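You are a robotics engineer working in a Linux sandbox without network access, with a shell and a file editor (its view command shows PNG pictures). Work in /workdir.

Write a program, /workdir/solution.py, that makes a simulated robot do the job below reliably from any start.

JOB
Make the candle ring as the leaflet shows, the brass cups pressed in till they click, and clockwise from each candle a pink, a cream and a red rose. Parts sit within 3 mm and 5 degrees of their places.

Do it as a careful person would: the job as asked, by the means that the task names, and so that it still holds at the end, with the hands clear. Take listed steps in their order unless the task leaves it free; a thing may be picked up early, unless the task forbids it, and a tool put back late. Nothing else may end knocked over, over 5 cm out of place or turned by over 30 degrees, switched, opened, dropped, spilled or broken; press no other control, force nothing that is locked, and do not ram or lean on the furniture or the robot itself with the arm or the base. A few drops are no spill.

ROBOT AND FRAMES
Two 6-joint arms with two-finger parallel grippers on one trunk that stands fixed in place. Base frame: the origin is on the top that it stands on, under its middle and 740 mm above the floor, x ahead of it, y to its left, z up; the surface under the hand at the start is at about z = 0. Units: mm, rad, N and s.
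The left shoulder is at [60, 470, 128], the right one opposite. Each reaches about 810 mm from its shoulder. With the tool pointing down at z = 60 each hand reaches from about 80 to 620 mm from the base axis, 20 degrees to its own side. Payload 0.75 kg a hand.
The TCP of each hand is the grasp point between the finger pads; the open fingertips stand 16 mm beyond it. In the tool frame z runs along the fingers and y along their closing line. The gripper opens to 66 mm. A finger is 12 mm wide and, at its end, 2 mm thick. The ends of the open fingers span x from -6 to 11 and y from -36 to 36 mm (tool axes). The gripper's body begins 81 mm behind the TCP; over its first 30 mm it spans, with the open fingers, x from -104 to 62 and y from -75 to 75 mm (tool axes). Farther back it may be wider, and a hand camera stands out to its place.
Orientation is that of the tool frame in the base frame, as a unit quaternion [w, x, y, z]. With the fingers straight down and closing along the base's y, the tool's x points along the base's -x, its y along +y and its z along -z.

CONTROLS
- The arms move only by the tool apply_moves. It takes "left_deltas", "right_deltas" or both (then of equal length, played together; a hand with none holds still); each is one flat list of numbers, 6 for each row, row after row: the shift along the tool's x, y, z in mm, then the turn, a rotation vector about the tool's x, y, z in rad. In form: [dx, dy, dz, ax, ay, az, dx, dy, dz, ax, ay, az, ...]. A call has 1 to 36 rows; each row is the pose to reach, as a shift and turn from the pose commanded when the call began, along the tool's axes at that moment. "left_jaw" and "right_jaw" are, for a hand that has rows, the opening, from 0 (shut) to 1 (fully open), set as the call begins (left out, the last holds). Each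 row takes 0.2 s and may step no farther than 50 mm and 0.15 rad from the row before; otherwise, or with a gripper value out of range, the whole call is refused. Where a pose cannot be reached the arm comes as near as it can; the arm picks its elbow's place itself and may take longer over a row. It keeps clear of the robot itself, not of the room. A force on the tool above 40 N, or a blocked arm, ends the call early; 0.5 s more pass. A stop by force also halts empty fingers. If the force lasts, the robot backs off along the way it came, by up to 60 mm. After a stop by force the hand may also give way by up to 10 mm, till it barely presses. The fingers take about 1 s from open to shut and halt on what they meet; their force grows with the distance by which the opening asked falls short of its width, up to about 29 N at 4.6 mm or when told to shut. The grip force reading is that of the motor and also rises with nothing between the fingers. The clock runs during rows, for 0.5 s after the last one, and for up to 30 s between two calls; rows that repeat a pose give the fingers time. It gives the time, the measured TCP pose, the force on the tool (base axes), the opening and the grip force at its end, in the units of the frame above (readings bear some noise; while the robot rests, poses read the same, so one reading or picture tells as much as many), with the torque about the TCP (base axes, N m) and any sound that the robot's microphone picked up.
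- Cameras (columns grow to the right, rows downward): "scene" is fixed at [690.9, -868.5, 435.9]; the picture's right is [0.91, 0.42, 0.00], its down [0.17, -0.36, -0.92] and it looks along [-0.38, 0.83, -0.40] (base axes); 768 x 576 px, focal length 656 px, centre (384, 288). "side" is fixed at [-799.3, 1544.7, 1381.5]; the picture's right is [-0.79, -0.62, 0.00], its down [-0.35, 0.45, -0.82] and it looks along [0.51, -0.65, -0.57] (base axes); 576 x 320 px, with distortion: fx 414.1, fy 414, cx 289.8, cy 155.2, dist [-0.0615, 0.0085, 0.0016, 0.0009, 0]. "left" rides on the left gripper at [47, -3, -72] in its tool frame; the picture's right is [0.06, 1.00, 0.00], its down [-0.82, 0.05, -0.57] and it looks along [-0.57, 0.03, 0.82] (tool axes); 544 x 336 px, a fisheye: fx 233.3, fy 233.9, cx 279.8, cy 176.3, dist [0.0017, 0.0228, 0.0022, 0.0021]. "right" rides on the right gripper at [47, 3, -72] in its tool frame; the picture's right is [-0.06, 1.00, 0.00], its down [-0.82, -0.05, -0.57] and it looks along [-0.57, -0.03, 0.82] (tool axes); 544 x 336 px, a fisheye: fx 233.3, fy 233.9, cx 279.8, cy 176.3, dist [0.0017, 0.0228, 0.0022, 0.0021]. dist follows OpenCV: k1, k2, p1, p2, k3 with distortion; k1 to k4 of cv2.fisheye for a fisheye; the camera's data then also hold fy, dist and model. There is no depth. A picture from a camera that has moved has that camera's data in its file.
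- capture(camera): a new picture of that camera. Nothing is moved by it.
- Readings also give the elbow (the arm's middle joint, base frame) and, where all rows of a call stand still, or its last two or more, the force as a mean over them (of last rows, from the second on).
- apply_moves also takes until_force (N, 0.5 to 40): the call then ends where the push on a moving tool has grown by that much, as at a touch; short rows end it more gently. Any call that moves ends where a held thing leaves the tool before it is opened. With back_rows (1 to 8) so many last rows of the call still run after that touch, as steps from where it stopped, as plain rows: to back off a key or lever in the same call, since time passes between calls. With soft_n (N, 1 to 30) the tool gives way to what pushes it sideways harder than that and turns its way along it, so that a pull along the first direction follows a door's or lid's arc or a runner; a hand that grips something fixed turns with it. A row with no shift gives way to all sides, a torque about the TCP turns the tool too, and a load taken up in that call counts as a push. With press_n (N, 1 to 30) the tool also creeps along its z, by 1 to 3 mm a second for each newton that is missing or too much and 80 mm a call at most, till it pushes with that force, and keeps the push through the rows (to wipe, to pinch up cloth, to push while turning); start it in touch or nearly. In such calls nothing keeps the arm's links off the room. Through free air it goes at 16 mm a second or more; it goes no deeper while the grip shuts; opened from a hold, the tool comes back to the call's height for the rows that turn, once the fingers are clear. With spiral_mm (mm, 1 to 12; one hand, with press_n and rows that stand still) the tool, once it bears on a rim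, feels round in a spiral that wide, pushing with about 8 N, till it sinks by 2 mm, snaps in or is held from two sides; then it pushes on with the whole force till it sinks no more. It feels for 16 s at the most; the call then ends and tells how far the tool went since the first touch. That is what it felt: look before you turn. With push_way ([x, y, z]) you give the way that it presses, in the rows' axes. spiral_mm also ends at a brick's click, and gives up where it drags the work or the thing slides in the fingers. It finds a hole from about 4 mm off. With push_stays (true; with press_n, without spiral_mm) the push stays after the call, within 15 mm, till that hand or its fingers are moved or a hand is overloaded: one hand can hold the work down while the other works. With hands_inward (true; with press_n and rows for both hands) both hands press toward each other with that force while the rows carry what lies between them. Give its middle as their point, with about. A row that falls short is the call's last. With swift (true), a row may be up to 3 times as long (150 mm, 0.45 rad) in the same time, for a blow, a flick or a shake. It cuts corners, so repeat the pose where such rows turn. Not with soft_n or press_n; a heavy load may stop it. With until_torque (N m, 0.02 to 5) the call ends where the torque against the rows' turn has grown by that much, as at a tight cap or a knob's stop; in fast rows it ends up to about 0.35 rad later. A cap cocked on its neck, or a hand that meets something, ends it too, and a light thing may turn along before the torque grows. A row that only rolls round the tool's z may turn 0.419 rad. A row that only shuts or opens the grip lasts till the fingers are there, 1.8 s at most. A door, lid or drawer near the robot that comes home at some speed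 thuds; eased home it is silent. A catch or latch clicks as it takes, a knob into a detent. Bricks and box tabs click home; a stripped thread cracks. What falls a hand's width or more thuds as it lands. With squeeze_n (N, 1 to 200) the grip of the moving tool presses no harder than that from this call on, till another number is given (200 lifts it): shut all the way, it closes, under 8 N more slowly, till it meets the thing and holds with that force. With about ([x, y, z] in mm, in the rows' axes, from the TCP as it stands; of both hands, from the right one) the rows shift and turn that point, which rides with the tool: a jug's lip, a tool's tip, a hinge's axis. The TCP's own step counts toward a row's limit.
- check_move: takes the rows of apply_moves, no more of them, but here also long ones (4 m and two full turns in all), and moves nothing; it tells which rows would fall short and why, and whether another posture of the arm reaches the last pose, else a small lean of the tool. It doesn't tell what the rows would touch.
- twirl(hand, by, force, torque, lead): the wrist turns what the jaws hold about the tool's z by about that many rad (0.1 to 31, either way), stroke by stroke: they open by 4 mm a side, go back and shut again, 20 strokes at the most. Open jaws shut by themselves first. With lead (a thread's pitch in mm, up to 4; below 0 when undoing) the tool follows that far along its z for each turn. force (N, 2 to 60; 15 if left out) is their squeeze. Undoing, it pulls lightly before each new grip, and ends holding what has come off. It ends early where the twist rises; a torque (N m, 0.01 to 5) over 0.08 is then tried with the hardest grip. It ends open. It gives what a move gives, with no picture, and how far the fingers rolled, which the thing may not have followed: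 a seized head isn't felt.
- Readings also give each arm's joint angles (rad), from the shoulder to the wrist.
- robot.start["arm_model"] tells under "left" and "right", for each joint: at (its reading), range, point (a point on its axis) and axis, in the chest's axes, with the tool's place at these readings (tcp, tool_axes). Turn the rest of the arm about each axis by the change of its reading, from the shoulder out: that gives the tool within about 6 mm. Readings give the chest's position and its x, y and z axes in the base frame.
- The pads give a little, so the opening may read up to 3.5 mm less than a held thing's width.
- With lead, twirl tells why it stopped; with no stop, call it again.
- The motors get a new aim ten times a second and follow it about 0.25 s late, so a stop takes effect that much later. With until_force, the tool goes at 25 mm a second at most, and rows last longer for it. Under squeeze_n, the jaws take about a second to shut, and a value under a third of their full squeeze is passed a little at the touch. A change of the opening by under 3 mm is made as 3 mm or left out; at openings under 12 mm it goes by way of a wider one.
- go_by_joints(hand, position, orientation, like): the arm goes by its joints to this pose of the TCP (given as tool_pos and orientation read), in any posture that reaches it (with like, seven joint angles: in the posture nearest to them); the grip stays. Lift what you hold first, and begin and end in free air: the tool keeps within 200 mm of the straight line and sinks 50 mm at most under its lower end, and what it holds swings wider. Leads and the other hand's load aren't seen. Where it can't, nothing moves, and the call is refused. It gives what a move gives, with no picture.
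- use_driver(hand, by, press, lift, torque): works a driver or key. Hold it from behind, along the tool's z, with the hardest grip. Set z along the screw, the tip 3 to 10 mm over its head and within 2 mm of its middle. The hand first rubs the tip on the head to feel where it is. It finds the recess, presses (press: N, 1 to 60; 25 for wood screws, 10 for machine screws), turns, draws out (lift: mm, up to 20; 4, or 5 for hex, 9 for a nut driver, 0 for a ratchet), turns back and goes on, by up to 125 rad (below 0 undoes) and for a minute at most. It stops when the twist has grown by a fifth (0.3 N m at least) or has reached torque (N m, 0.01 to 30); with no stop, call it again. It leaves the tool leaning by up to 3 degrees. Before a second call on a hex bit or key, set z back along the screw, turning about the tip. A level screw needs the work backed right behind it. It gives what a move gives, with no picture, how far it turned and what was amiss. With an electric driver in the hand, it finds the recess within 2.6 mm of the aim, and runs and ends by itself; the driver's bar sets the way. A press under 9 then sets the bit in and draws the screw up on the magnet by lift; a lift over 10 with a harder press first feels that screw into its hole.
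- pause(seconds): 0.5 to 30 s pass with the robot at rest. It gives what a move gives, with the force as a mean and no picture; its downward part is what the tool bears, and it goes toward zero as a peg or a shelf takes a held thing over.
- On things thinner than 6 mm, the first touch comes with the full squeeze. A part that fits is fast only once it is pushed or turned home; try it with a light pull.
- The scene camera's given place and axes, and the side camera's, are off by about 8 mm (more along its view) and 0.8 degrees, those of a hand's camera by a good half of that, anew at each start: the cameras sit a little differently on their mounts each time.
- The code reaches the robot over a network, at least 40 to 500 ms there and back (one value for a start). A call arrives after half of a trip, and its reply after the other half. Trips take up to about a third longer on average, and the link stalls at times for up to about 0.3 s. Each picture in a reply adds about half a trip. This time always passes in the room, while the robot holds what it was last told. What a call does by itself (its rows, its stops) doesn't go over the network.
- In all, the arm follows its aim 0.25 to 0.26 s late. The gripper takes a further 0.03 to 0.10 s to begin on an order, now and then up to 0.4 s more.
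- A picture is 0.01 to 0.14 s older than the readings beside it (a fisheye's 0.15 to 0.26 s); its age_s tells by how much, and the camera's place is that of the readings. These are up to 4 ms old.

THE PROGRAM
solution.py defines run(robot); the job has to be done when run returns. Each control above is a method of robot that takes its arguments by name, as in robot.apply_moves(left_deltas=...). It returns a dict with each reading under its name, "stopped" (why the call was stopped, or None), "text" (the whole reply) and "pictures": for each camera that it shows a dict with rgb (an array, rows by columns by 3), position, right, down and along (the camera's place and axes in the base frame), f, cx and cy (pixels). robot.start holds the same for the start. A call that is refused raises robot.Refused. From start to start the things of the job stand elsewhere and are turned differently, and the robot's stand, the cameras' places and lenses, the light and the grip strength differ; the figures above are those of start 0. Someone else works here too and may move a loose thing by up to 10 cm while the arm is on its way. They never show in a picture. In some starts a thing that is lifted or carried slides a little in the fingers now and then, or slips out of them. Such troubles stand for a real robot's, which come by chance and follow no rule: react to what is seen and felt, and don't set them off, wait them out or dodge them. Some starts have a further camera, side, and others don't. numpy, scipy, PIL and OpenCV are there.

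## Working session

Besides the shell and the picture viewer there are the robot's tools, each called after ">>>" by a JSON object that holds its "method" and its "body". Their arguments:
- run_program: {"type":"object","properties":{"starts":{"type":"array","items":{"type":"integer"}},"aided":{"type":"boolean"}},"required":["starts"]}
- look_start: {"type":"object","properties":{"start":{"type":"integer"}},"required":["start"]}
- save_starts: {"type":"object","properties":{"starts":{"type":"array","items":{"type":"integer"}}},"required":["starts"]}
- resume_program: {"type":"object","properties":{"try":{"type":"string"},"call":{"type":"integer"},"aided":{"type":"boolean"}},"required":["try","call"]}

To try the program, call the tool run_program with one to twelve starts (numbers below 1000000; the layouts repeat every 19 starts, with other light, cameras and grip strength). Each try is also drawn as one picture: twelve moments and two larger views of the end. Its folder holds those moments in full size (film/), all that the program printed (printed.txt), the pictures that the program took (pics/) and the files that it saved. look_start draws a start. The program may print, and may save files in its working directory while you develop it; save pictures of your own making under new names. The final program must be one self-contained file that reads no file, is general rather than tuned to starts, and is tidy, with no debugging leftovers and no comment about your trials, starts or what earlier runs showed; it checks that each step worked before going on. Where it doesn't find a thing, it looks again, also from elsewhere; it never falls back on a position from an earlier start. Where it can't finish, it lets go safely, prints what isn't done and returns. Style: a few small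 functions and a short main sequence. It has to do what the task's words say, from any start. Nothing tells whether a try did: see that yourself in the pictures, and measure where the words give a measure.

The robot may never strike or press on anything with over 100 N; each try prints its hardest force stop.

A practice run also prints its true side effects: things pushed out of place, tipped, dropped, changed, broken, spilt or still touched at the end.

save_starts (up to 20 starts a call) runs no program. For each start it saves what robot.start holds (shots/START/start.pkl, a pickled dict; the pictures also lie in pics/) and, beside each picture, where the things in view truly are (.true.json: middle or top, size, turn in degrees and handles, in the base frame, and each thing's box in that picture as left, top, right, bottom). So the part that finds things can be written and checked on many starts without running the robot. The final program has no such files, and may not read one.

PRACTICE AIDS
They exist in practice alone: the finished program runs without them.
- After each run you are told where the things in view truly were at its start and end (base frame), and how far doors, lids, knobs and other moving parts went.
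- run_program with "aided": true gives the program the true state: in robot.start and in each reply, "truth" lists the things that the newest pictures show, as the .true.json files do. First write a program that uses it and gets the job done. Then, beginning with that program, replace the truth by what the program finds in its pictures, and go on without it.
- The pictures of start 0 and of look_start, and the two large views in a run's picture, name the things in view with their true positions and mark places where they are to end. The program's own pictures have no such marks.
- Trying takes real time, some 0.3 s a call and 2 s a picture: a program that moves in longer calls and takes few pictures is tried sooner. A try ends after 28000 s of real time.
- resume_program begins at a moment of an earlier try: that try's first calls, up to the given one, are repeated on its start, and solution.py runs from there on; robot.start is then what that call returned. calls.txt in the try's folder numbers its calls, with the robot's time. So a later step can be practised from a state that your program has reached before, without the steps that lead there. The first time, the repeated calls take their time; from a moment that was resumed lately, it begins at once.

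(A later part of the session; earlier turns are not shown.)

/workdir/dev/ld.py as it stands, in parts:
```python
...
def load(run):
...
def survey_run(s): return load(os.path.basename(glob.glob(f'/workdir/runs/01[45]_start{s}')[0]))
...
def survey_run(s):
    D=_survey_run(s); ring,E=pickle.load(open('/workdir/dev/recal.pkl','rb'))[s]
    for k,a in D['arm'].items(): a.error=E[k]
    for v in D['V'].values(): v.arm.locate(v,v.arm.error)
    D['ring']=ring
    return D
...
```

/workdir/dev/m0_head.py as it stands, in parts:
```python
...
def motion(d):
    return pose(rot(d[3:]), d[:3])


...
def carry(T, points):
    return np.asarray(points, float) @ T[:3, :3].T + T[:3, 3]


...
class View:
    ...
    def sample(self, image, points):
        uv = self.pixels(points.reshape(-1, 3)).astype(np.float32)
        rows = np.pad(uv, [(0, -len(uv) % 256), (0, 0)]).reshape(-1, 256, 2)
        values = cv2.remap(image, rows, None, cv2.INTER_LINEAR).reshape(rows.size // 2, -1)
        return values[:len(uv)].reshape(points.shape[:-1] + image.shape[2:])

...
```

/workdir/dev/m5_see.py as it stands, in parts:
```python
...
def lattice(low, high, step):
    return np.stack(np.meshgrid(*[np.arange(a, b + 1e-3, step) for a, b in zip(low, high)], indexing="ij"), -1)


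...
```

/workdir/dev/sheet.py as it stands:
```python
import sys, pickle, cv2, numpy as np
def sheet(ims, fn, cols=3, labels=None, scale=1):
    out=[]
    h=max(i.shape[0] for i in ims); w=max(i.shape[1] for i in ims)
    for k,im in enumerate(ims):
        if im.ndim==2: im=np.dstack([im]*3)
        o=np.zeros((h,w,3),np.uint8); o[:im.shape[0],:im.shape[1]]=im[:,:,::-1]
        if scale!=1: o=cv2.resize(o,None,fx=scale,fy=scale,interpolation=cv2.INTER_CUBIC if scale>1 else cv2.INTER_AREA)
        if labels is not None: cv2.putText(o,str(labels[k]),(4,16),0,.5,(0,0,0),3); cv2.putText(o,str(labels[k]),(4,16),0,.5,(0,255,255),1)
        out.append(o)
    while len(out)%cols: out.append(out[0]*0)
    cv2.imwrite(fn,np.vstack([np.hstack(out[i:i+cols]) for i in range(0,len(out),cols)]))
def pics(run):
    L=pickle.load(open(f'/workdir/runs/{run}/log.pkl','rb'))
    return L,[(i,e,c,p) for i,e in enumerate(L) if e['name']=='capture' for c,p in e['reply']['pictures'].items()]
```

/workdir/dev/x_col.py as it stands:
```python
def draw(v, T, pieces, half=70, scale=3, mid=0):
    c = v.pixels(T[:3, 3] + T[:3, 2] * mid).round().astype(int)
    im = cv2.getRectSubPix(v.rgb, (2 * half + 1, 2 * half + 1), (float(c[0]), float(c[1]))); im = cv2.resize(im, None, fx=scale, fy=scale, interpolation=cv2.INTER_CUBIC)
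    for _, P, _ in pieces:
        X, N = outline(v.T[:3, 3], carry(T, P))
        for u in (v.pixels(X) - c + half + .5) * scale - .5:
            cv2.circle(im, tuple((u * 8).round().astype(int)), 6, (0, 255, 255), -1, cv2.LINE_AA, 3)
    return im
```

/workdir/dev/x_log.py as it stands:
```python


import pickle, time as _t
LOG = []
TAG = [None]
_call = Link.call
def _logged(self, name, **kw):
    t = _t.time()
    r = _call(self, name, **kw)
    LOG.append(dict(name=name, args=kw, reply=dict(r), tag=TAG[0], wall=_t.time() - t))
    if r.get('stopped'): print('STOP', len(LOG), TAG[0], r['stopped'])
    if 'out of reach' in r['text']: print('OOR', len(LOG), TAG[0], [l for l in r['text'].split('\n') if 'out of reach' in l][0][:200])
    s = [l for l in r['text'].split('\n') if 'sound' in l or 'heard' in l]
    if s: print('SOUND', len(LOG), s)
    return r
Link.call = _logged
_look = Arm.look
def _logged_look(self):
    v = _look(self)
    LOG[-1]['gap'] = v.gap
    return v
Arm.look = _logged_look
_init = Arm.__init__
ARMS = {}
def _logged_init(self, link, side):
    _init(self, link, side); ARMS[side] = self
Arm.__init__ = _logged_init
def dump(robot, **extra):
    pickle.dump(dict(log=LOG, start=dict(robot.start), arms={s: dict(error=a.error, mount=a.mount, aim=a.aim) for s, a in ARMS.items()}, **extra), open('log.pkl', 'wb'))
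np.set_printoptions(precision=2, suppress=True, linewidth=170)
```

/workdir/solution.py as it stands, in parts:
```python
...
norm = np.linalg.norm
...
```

View /workdir/v/a.png

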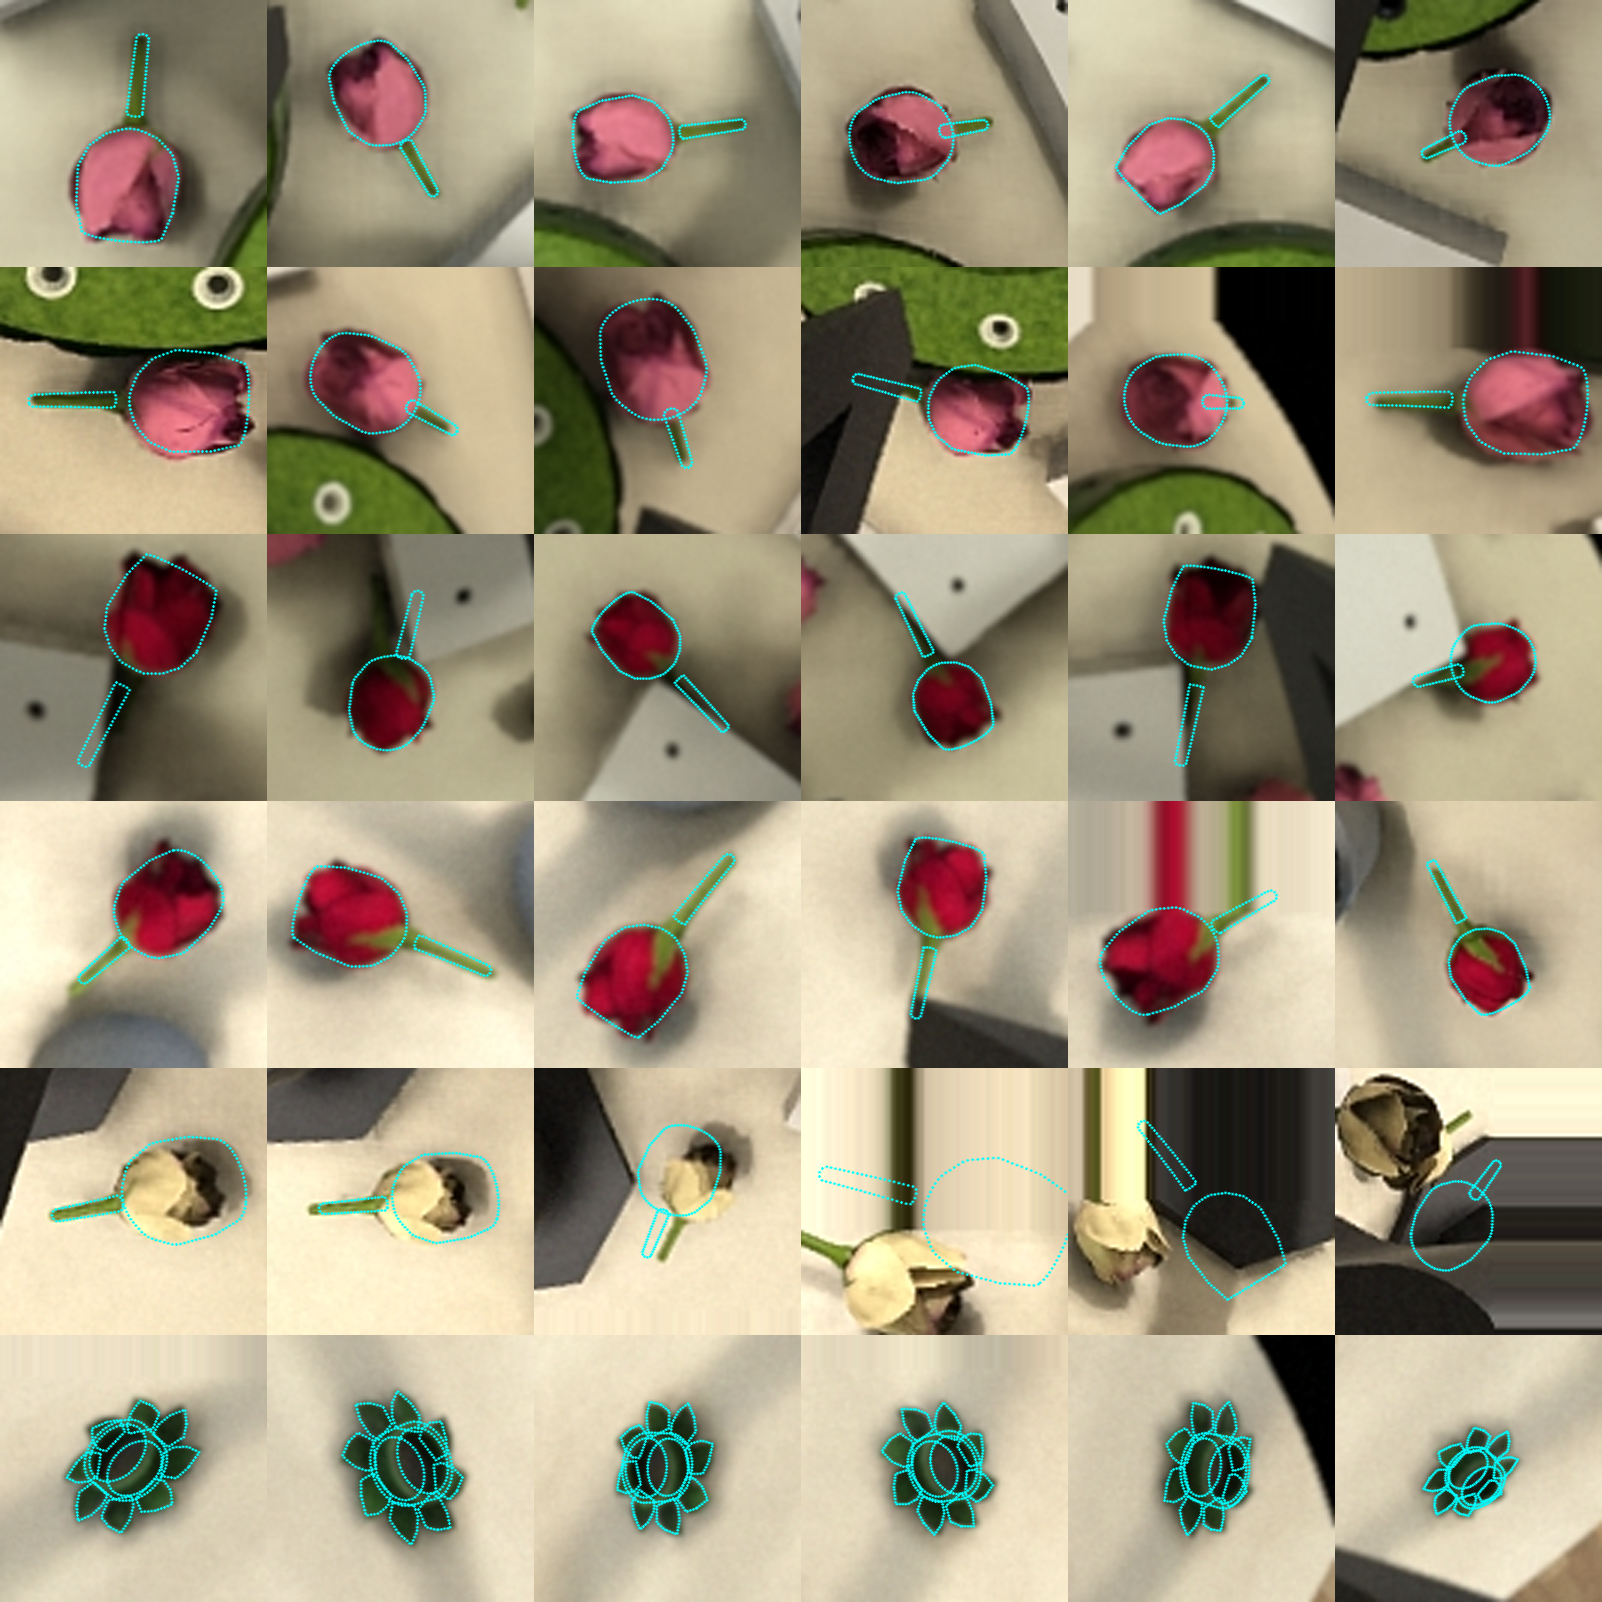

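```bash
cd /workdir/dev; rm -f ../v/a.png
cat > t.py <<'E'
from ld import *
def med(V,P):
    S=[]
    for v in V:
        x=v.sample(np.dstack([v.rgb/v.arm.tint*200/v.arm.level,1-v.arm.fingers]).astype(np.float32),P); x[(x[...,3]<.9)|(norm(P-v.T[:3,3],axis=-1)>520)|(x[...,:3].max(-1)<4)]=np.nan; S.append(x[...,:3])
    S=np.array(S); import warnings; warnings.simplefilter('ignore')
    return np.nan_to_num(np.nanmedian(S,0)).clip(0,255).astype(np.uint8), np.nanmean(np.nanstd(S,0))
ims=[]
for s in (4,10):
    D=survey_run(s); V=D['views']; Lf=pickle.load(open(f'seen/{s}.pkl','rb'))['F']['leaflet'][1]
    best=[]
    for lean in np.arange(.3,.75,.04):
        for dx in range(-32,-8,3):
            P=carry(Lf@motion([dx,0,0,0,lean,0]),lattice((0,-200,20),(0,200,200),4)[0]); best.append((med(V,P)[1],lean,dx))
    print(sorted(best)[:3]); _,lean,dx=min(best)
    P=carry(Lf@motion([dx,0,0,0,lean,0]),lattice((0,-260,-30),(0,260,380),1)[0]).transpose(1,0,2)[::-1,::-1]; ims.append(med(V,P)[0])
    P=carry(Lf,lattice((-60,-760,0),(350,-240,0),1)[::-1,::-1,0]); ims.append(med(V,P)[0])
    P=lattice((-100,210,14),(310,730,14),1)[::-1,::-1,0]; im=(255*(med(V,P)[0]/255)**.5).astype(np.uint8).copy()
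    for r in (70,107): cv2.circle(im,(260,250),r,(255,0,0),1)
    ims.append(im)
sheet(ims,'/workdir/v/a.png',3)
E
python t.py
```

```text
[(np.float32(14.690914), np.float64(0.5399999999999998), -23), (np.float32(15.046299), np.float64(0.4999999999999999), -20), (np.float32(15.649612), np.float64(0.4999999999999999), -17)]
[(np.float32(17.695541), np.float64(0.5399999999999998), -23), (np.float32(18.714798), np.float64(0.4999999999999999), -20), (np.float32(18.85757), np.float64(0.4999999999999999), -17)]
```

View /workdir/v/a.png

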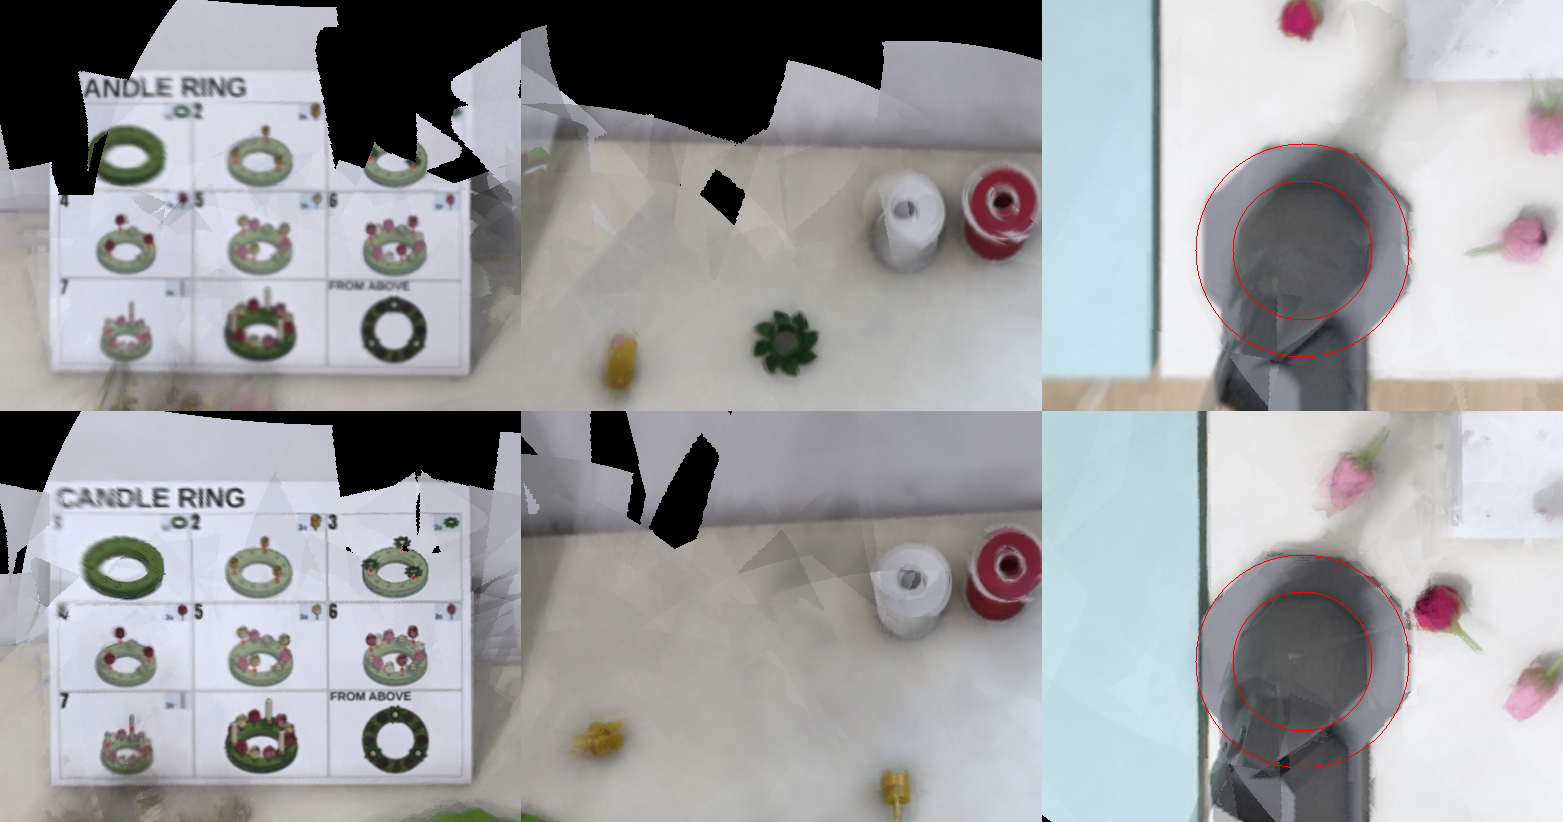

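```bash
cd /workdir/dev; ls -la; cat mk.sh; cat m0_head.py m1_arm.py
```

```text
total 107612
drwxr-xr-x 3 agent agent     4096 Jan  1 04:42 .
drwxr-xr-x 8 agent agent     4096 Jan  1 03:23 ..
-rw-r--r-- 1 agent agent      863 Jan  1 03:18 a2.py
-rw-r--r-- 1 agent agent     2540 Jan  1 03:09 base.py
-rw-r--r-- 1 agent agent 49488716 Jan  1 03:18 cal_003_start0.pkl
-rw-r--r-- 1 agent agent 49488596 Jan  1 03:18 cal_003_start9.pkl
-rw-r--r-- 1 agent agent     1949 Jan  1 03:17 cam.py
-rw-r--r-- 1 agent agent     1063 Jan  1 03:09 e1.py
-rw-r--r-- 1 agent agent     2247 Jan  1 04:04 e10.py
-rw-r--r-- 1 agent agent     2155 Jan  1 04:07 e11.py
-rw-r--r-- 1 agent agent     1275 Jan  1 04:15 e12.py
-rw-r--r-- 1 agent agent     1687 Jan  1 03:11 e2.py
-rw-r--r-- 1 agent agent     1519 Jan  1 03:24 e3.py
-rw-r--r-- 1 agent agent      886 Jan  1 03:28 e4.py
-rw-r--r-- 1 agent agent      797 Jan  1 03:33 e5.py
-rw-r--r-- 1 agent agent      558 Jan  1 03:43 e6.py
-rw-r--r-- 1 agent agent      658 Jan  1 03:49 e7.py
-rw-r--r-- 1 agent agent     1743 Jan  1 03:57 e8.py
-rw-r--r-- 1 agent agent      805 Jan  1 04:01 e9.py
-rw-r--r-- 1 agent agent     1433 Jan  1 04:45 evalsee.py
-rw-r--r-- 1 agent agent     1955 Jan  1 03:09 explib.py
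-rw-r--r-- 1 agent agent     2555 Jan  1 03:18 fit1.py
-rw-r--r-- 1 agent agent     1527 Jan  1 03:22 fit2.py
-rw-r--r-- 1 agent agent     3097 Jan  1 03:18 holes.py
-rw-r--r-- 1 agent agent     2564 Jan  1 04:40 ld.py
-rw-r--r-- 1 agent agent     6649 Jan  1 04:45 m0_head.py
-rw-r--r-- 1 agent agent     7269 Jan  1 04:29 m1_arm.py
-rw-r--r-- 1 agent agent     4987 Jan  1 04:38 m2_ring.py
-rw-r--r-- 1 agent agent     3507 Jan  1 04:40 m3_fit.py
-rw-r--r-- 1 agent agent     1379 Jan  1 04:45 m3z_kinds.py
-rw-r--r-- 1 agent agent     3638 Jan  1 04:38 m4_room.py
-rw-r--r-- 1 agent agent     7925 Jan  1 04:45 m5_see.py
-rw-r--r-- 1 agent agent      122 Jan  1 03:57 mk.sh
-rw-r--r-- 1 agent agent     3793 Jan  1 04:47 o1.txt
-rw-r--r-- 1 agent agent     3507 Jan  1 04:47 o2.txt
-rw-r--r-- 1 agent agent  9493244 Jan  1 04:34 ortho.pkl
-rw-r--r-- 1 agent agent     1158 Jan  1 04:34 ortho.py
-rw-r--r-- 1 agent agent     1182 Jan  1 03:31 plan_hand.py
-rw-r--r-- 1 agent agent     2033 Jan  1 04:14 plan_scan.py
-rw-r--r-- 1 agent agent     3314 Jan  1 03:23 plan_survey.py
-rw-r--r-- 1 agent agent     1246 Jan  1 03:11 plot.py
-rw-r--r-- 1 agent agent     9215 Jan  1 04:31 recal.pkl
-rw-r--r-- 1 agent agent      628 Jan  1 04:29 recal.py
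-rw-r--r-- 1 agent agent  1474588 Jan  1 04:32 res.pkl
drwxr-xr-x 2 agent agent     4096 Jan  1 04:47 seen
-rw-r--r-- 1 agent agent      561 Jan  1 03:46 sh.py
-rw-r--r-- 1 agent agent      931 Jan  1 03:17 sheet.py
-rw-r--r-- 1 agent agent     1259 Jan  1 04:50 t.py
-rw-r--r-- 1 agent agent     1074 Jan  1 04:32 t2.py
-rw-r--r-- 1 agent agent    13335 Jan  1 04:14 truthpts.pkl
-rw-r--r-- 1 agent agent      534 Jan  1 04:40 x_col.py
-rw-r--r-- 1 agent agent     1115 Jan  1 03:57 x_log.py
-rw-r--r-- 1 agent agent     3709 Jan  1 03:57 x_phys.py
cd /workdir/dev; cat m0_head.py m1_arm.py m2_ring.py m3_fit.py m4_room.py x_log.py x_col.py x_phys.py $1 > ../solution.py
import cv2
import numpy as np
from scipy import ndimage
from scipy.optimize import least_squares
from scipy.signal import fftconvolve
from scipy.spatial.distance import cdist
from scipy.spatial.transform import Rotation

EX, EY, EZ = np.eye(3)
inv = np.linalg.inv
norm = np.linalg.norm


class Record:
    def __init__(self, **fields):
        self.__dict__.update(fields)


def unit(v):
    return np.asarray(v, float) / norm(v)


def rot(v):
    return cv2.Rodrigues(np.asarray(v, float))[0]


def rotvec(R):
    return Rotation.from_matrix(R).as_rotvec()


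def pose(R, p):
    T = np.eye(4)
    T[:3, :3], T[:3, 3] = R, p
    return T


def motion(d):
    return pose(rot(d[3:]), d[:3])


def delta(A, B):
    D = inv(A) @ B
    return np.r_[D[:3, 3], rotvec(D[:3, :3])]


def shifted(T, v):
    return pose(T[:3, :3], T[:3, 3] + v)


def carry(T, points):
    return np.asarray(points, float) @ T[:3, :3].T + T[:3, 3]


def ramp(x, low, high):
    return np.clip((x - low) / (high - low), 0, 1)


def heading(angle):
    return np.stack([np.cos(angle), np.sin(angle), 0 * angle], -1)


def spot(x, y, turn=0.0):
    return pose(rot(EZ * turn), [x, y, 0])


def along(p, axis, up=EZ):
    """A frame at p with its z along the axis and its x as near to up as can be."""
    axis = unit(axis)
    x = unit(up - axis * (axis @ up) + np.cross(axis, EY) * 1e-6)
    return pose(np.c_[x, np.cross(axis, x), axis], p)


def tool(p, azimuth=0.0, tilt=0.0, roll=0.0):
    """Tool pose whose fingers lean by tilt toward azimuth, the camera under them."""
    return pose(rot(EZ * azimuth) @ rot(EY * (np.pi - tilt)) @ rot(EZ * roll), p)


SIDE = {"left": 1.0, "right": -1.0}
JOINT_LOW = np.array([-2.9, -1.7, 0.1, -2.9, 0.15, -2.9])
JOINT_HIGH = np.array([2.9, 1.17, 3.0, 2.9, 2.14, 2.9])
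UPPER_ARM, FOREARM, HAND = np.array([59.55, 0.0, 300.0]), 300.0, 199.7


def shoulder(side):
    return np.array([60.0, 470.0 * SIDE[side], 128.0])


def chain(side, q):
    """Tool pose, joint axes and the points shoulder, elbow and wrist."""
    s = -SIDE[side]
    R1 = rot(EZ * s * q[0])
    R2 = R1 @ rot(EY * q[1])
    R3 = R2 @ rot(EY * q[2])
    R4 = R3 @ rot(EZ * s * q[3])
    R5 = R4 @ rot(EY * q[4])
    R6 = R5 @ rot(EZ * s * q[5])
    elbow = shoulder(side) + R2 @ UPPER_ARM
    wrist = elbow + R3[:, 2] * FOREARM
    axes = np.array([s * EZ, R1[:, 1], R1[:, 1], s * R3[:, 2], R4[:, 1], s * R5[:, 2]])
    return pose(R6, wrist + R6[:, 2] * HAND), axes, np.array([shoulder(side), elbow, wrist])


def fk(side, q):
    return chain(side, q)[0]


def ik(side, T):
    s = -SIDE[side]
    w = T[:3, 3] - T[:3, 2] * HAND - shoulder(side)
    a, b, d = norm(UPPER_ARM), FOREARM, norm(w)
    yaw = np.arctan2(w[1], w[0])
    upper = np.arctan2(np.hypot(w[0], w[1]), w[2]) - np.arccos(np.clip((a * a + d * d - b * b) / (2 * a * d), -1, 1))
    fore = upper + np.pi - np.arccos(np.clip((a * a + b * b - d * d) / (2 * a * b), -1, 1))
    lean = upper - np.arctan2(UPPER_ARM[0], UPPER_ARM[2])
    M = (rot(EZ * yaw) @ rot(EY * fore)).T @ T[:3, :3]
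    return np.array([s * yaw, lean, fore - lean, s * np.arctan2(M[1, 2], M[0, 2]),
                     np.arccos(np.clip(M[2, 2], -1, 1)), s * np.arctan2(M[2, 1], -M[2, 0])])


def reachable(side, T):
    q = ik(side, T)
    return q[2] > 0.45 and np.all(q > JOINT_LOW) and np.all(q < JOINT_HIGH)


# Hue, its leeway (both in degrees) and the least and greatest saturation, with the table as neutral.
COLOURS = {"rosy": (-27, 33, .17, 9), "cream": (76, 20, .06, .27), "brass": (76, 21, .19, 9), "green": (106, 12, .2, 9),
           "leaf": (137, 19, .14, 9), "wood": (46, 18, .07, .3)}


class View:
    """A hand camera's picture, with the camera's true pose T."""

    def __init__(self, picture):
        self.rgb = picture["rgb"]
        self.f = np.array([picture["f"], picture["fy"]])
        self.centre = np.array([picture["cx"], picture["cy"]])
        self.k = picture["dist"]
        U, _, V = np.linalg.svd(np.array([picture["right"], picture["down"], picture["along"]]).T)
        self.T = self.read = pose(U @ V, picture["position"])

    def bend(self, a):
        b = a * a
        return a * (1 + b * (self.k[0] + b * (self.k[1] + b * (self.k[2] + b * self.k[3]))))

    def pixels(self, points, T=None):
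        T = self.T if T is None else T
        C = (points - T[:3, 3]) @ T[:3, :3]
        r = np.hypot(C[..., 0], C[..., 1]) + 1e-9
        return C[..., :2] * (self.bend(np.arctan2(r, C[..., 2])) / r)[..., None] * self.f + self.centre

    def rays(self, uv):
        m = (np.asarray(uv, float) - self.centre) / self.f
        r = np.hypot(m[..., 0], m[..., 1]) + 1e-9
        angles = np.linspace(0, 1.6, 800)
        a = np.interp(r, self.bend(angles), angles)
        return np.concatenate([m * (np.sin(a) / r)[..., None], np.cos(a)[..., None]], -1) @ self.T[:3, :3].T

    def sample(self, image, points):
        uv = self.pixels(points.reshape(-1, 3)).astype(np.float32)
        rows = np.pad(uv, [(0, -len(uv) % 256), (0, 0)]).reshape(-1, 256, 2)
        values = cv2.remap(image, rows, None, cv2.INTER_LINEAR).reshape(rows.size // 2, -1)
        return values[:len(uv)].reshape(points.shape[:-1] + image.shape[2:])

    def maps(self, *names):
        """How much each pixel shows each of the named things, from 0 to 1."""
        tint, level = self.arm.tint, float(self.arm.level)
        r, g, b = cv2.split(np.minimum(self.rgb / tint, 255 / tint.max()).astype(np.float32))
        strength, hue = cv2.cartToPolar((r - g) / (r + g + level / 16), (g - b) / (g + b + level / 16), angleInDegrees=True)
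        light = np.maximum(r, g) / level

        def one(name):
            if name == "light":
                return 2.5 * np.log(light + .2)
            if name == "white":
                return np.clip(28 * (b - g) / (g + b + 1), -1, 1) * ramp(strength, .12, .08) * ramp(light, .35, .5)
            if name == "scene":
                fingers = self.arm.fingers if self.gap > 62 else 0
                return np.maximum(ramp(light, .25, .33), ramp(strength, .12, .2)) * (1 - fingers)
            if name.startswith("not "):
                return 1 - one(name[4:])
            middle, leeway, low, high = COLOURS[name]
            return (ramp(abs((hue - middle + 180) % 360 - 180), leeway + 5, leeway - 5)
                    * ramp(strength, low * .65, low * 1.35) * ramp(strength, high * 1.15, high * .85))

        return np.dstack([one(name) for name in names]).astype(np.float32)


def grid(centre, half, step, z):
    a = np.arange(-half, half + step / 2, step)
    X, Y = np.meshgrid(centre[0] + a, centre[1] - a)
    return np.stack([X, Y, np.full_like(X, z)], -1)


ERROR_SPREAD = np.r_[np.radians([.5, .5, .5, 3.5, 2, 3]), np.radians([.05, .08, .2, .15]),
                     4, 4, 7, np.radians([.4, .4, .4]), 5, 2, 1, np.radians([.25, .25, .25])]
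JOINT_SETS = np.array(list(np.ndindex(*[2] * 6)))


def gravity_load(side, q):
    """Torque of the arm's weight on the shoulder, elbow, forearm and wrist joints, in N m."""
    T, axes, (base, elbow, wrist) = chain(side, q)
    hand, fore = carry(T, [-12, 0, -110]), (elbow + wrist) / 2
    levers = [.8 * .7 * (elbow - base) + .75 * (fore - base) + .7 * (hand - base),
              .75 * (fore - elbow) + .7 * (hand - elbow), .7 * (hand - wrist), .7 * (hand - wrist)]
    return np.array([.00981 * (a[1] * d[0] - a[0] * d[1]) for a, d in zip(axes[1:5], levers)])


class Arm:
    """One arm, commanded in true poses."""

    def __init__(self, link, side):
        self.link, self.side = link, side
        self.error = np.zeros(len(ERROR_SPREAD))
        self.load = np.zeros((0, 4))
        self.aim = self.reading()
        self.mount = inv(self.aim) @ View(link.last["pictures"][side]).read

    def reading(self):
        w, x, y, z = self.link.last[self.side + "_orientation"]
        return pose(Rotation.from_quat([x, y, z, w]).as_matrix(), self.link.last[self.side + "_tool_pos"])

    def joints(self):
        return ik(self.side, self.reading())

    def gap(self):
        return self.link.last[self.side + "_finger_gap"]

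    def stand(self, error):
        centre = pose(np.eye(3), shoulder(self.side))
        return centre @ motion(error[16:22]) @ inv(centre)

    def bent(self, load, error):
        return error[:6] + np.r_[0, error[6:10] * load, 0]

    def true_pose(self, q):
        return self.stand(self.error) @ fk(self.side, q + self.bent(gravity_load(self.side, q), self.error))

    def joints_for(self, T):
        q = ik(self.side, inv(self.stand(self.error)) @ T)
        return q - self.bent(gravity_load(self.side, q), self.error)

    def here(self):
        return self.true_pose(self.joints())

    def locate(self, view, error):
        view.tool = self.stand(error) @ fk(self.side, view.q + self.bent(view.load, error))
        view.T = view.tool @ self.mount @ motion(error[10:16])

    def look(self):
        view = View(self.link.call("capture", camera=self.side)["pictures"][self.side])
        view.arm, view.gap = self, self.gap()
        view.q = ik(self.side, view.read @ inv(self.mount))
        view.load = gravity_load(self.side, view.q)
        self.locate(view, self.error)
        return view

    def sync(self):
        """Give the arm an absolute aim, so that the commanded pose is known exactly."""
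        self.aim = self.reading()
        x, y, z, w = Rotation.from_matrix(self.aim[:3, :3]).as_quat()
        self.link.call("go_by_joints", hand=self.side, position=self.aim[:3, 3].tolist(), orientation=[w, x, y, z],
                       like=self.link.last[self.side + "_joint angles"])

    def send(self, aims, jaw=None, **options):
        """Play joint aims as rows, split where a step would be too long."""
        rows = []
        for q in aims:
            A, B = rows[-1] if rows else self.aim, fk(self.side, q)
            d = delta(A, B)
            n = int(max(norm(d[:3]) / 48, norm(d[3:]) / .145)) + 1
            rows += [A @ motion(d * k / n) for k in range(1, n + 1)]
        if jaw is not None:
            options[self.side + "_jaw"] = float(np.clip(jaw / 66, 0, 1))
        for k in range(0, len(rows), 36):
            part = rows[k:k + 36]
            options[self.side + "_deltas"] = np.concatenate([delta(self.aim, T) for T in part]).tolist()
            reply = self.link.call("apply_moves", **options)
            self.aim = part[-1]
            if reply["stopped"] or "out of reach" in reply["text"]:
                self.sync()
                break
        return reply

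    def aim_for(self, q, way):
        """The aim that holds the joints at q against sag and, moving the given way, friction."""
        load = gravity_load(self.side, q)
        sag = np.array([0, 4 + 3 * load[0], 5, 8 * load[2], 2 + 8 * load[3], 0]) / 1000
        band = np.array([2.5, 8.5 + 1.7 * abs(load[0]), 7.5, 3, 3.5, 3]) / 1000
        return q - sag + way * band

    def follow(self, path, extra=0, **options):
        """Run along a joint path and come to rest at its end."""
        ways = np.clip(np.diff(path, axis=0, prepend=[self.joints()]) / 3e-4, -1, 1)
        aims = [self.aim_for(q, way) + extra for q, way in zip(path, ways)]
        return self.send([*aims, aims[-1], self.aim_for(path[-1], np.zeros(6))], **options)

    def settle(self, T, point=(0, 0, 0), within=1.0, upright=.4, tries=6):
        """Correct till a point that rides with the tool is where the pose T would put it."""
        weights, trim = np.array([1, 1, upright, 35, 35, 35]), np.zeros((2, 6))
        for _ in range(tries):
            q, now = self.joints(), self.here()
            miss = np.r_[carry(T, point) - carry(now, point), now[:3, :3] @ delta(now, T)[3:]] * weights
            if _ > 2: print("   settle", miss / weights * [1, 1, 1, 57, 57, 57])
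            if norm(miss) < within:
                break
            _, axes, (base, elbow, wrist) = chain(self.side, q)
            J = np.c_[np.cross(axes, carry(now, point) - [base, base, elbow, wrist, wrist, wrist]), axes].T * weights[:, None]
            steps = [np.linalg.solve((J * used).T @ (J * used) + 64 * np.eye(6), (J * used).T @ miss) for used in JOINT_SETS]
            step = min(steps, key=lambda s: norm(miss - J @ s) ** 2 + norm(J * (s != 0) * .0015) ** 2)
            if not step.any():
                break
            ways = np.array([step < 0, step > 0])
            self.follow([q + step], extra=(trim * ways).sum(0))
            trim += .7 * ways * np.clip(q + step - self.joints(), -.004, .004)

    def swing(self, *stops, **options):
        """Go by the joints through the given joint positions."""
        path = [self.joints()]
        for a, b in zip([path[0], *stops], stops):
            n = int(max(np.abs(b - a).max() / .13, norm((fk(self.side, a) - fk(self.side, b))[:3, 3]) / 40)) + 2
            path += [a + (b - a) * (1 - np.cos(np.pi * k / n)) / 2 for k in range(1, n + 1)]
        return self.follow(path[1:], **options)

    def grip(self, gap, **options):
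        """Set the jaw and wait till the fingers have stopped."""
        for _ in range(4):
            before = self.gap()
            self.link.call("apply_moves", **{self.side + "_deltas": [0.0] * 6, self.side + "_jaw": gap / 66}, **options)
            if abs(self.gap() - gap) < 1.5 or abs(self.gap() - before) < 1:
                break
        return self.gap()

    def line(self, T, step=25, **options):
        A = self.here()
        d = delta(A, T)
        n = int(max(norm(d[:3]) / step, norm(d[3:]) / .1)) + 1
        return self.follow([self.joints_for(A @ motion(d * k / n)) for k in range(1, n + 1)], **options)


class Link:
    """The robot, with its last readings kept."""

    def __init__(self, robot):
        self.robot, self.last = robot, robot.start

    def call(self, name, **arguments):
        reply = getattr(self.robot, name)(**arguments)
        if name != "capture":
            self.last = reply
        return reply
```

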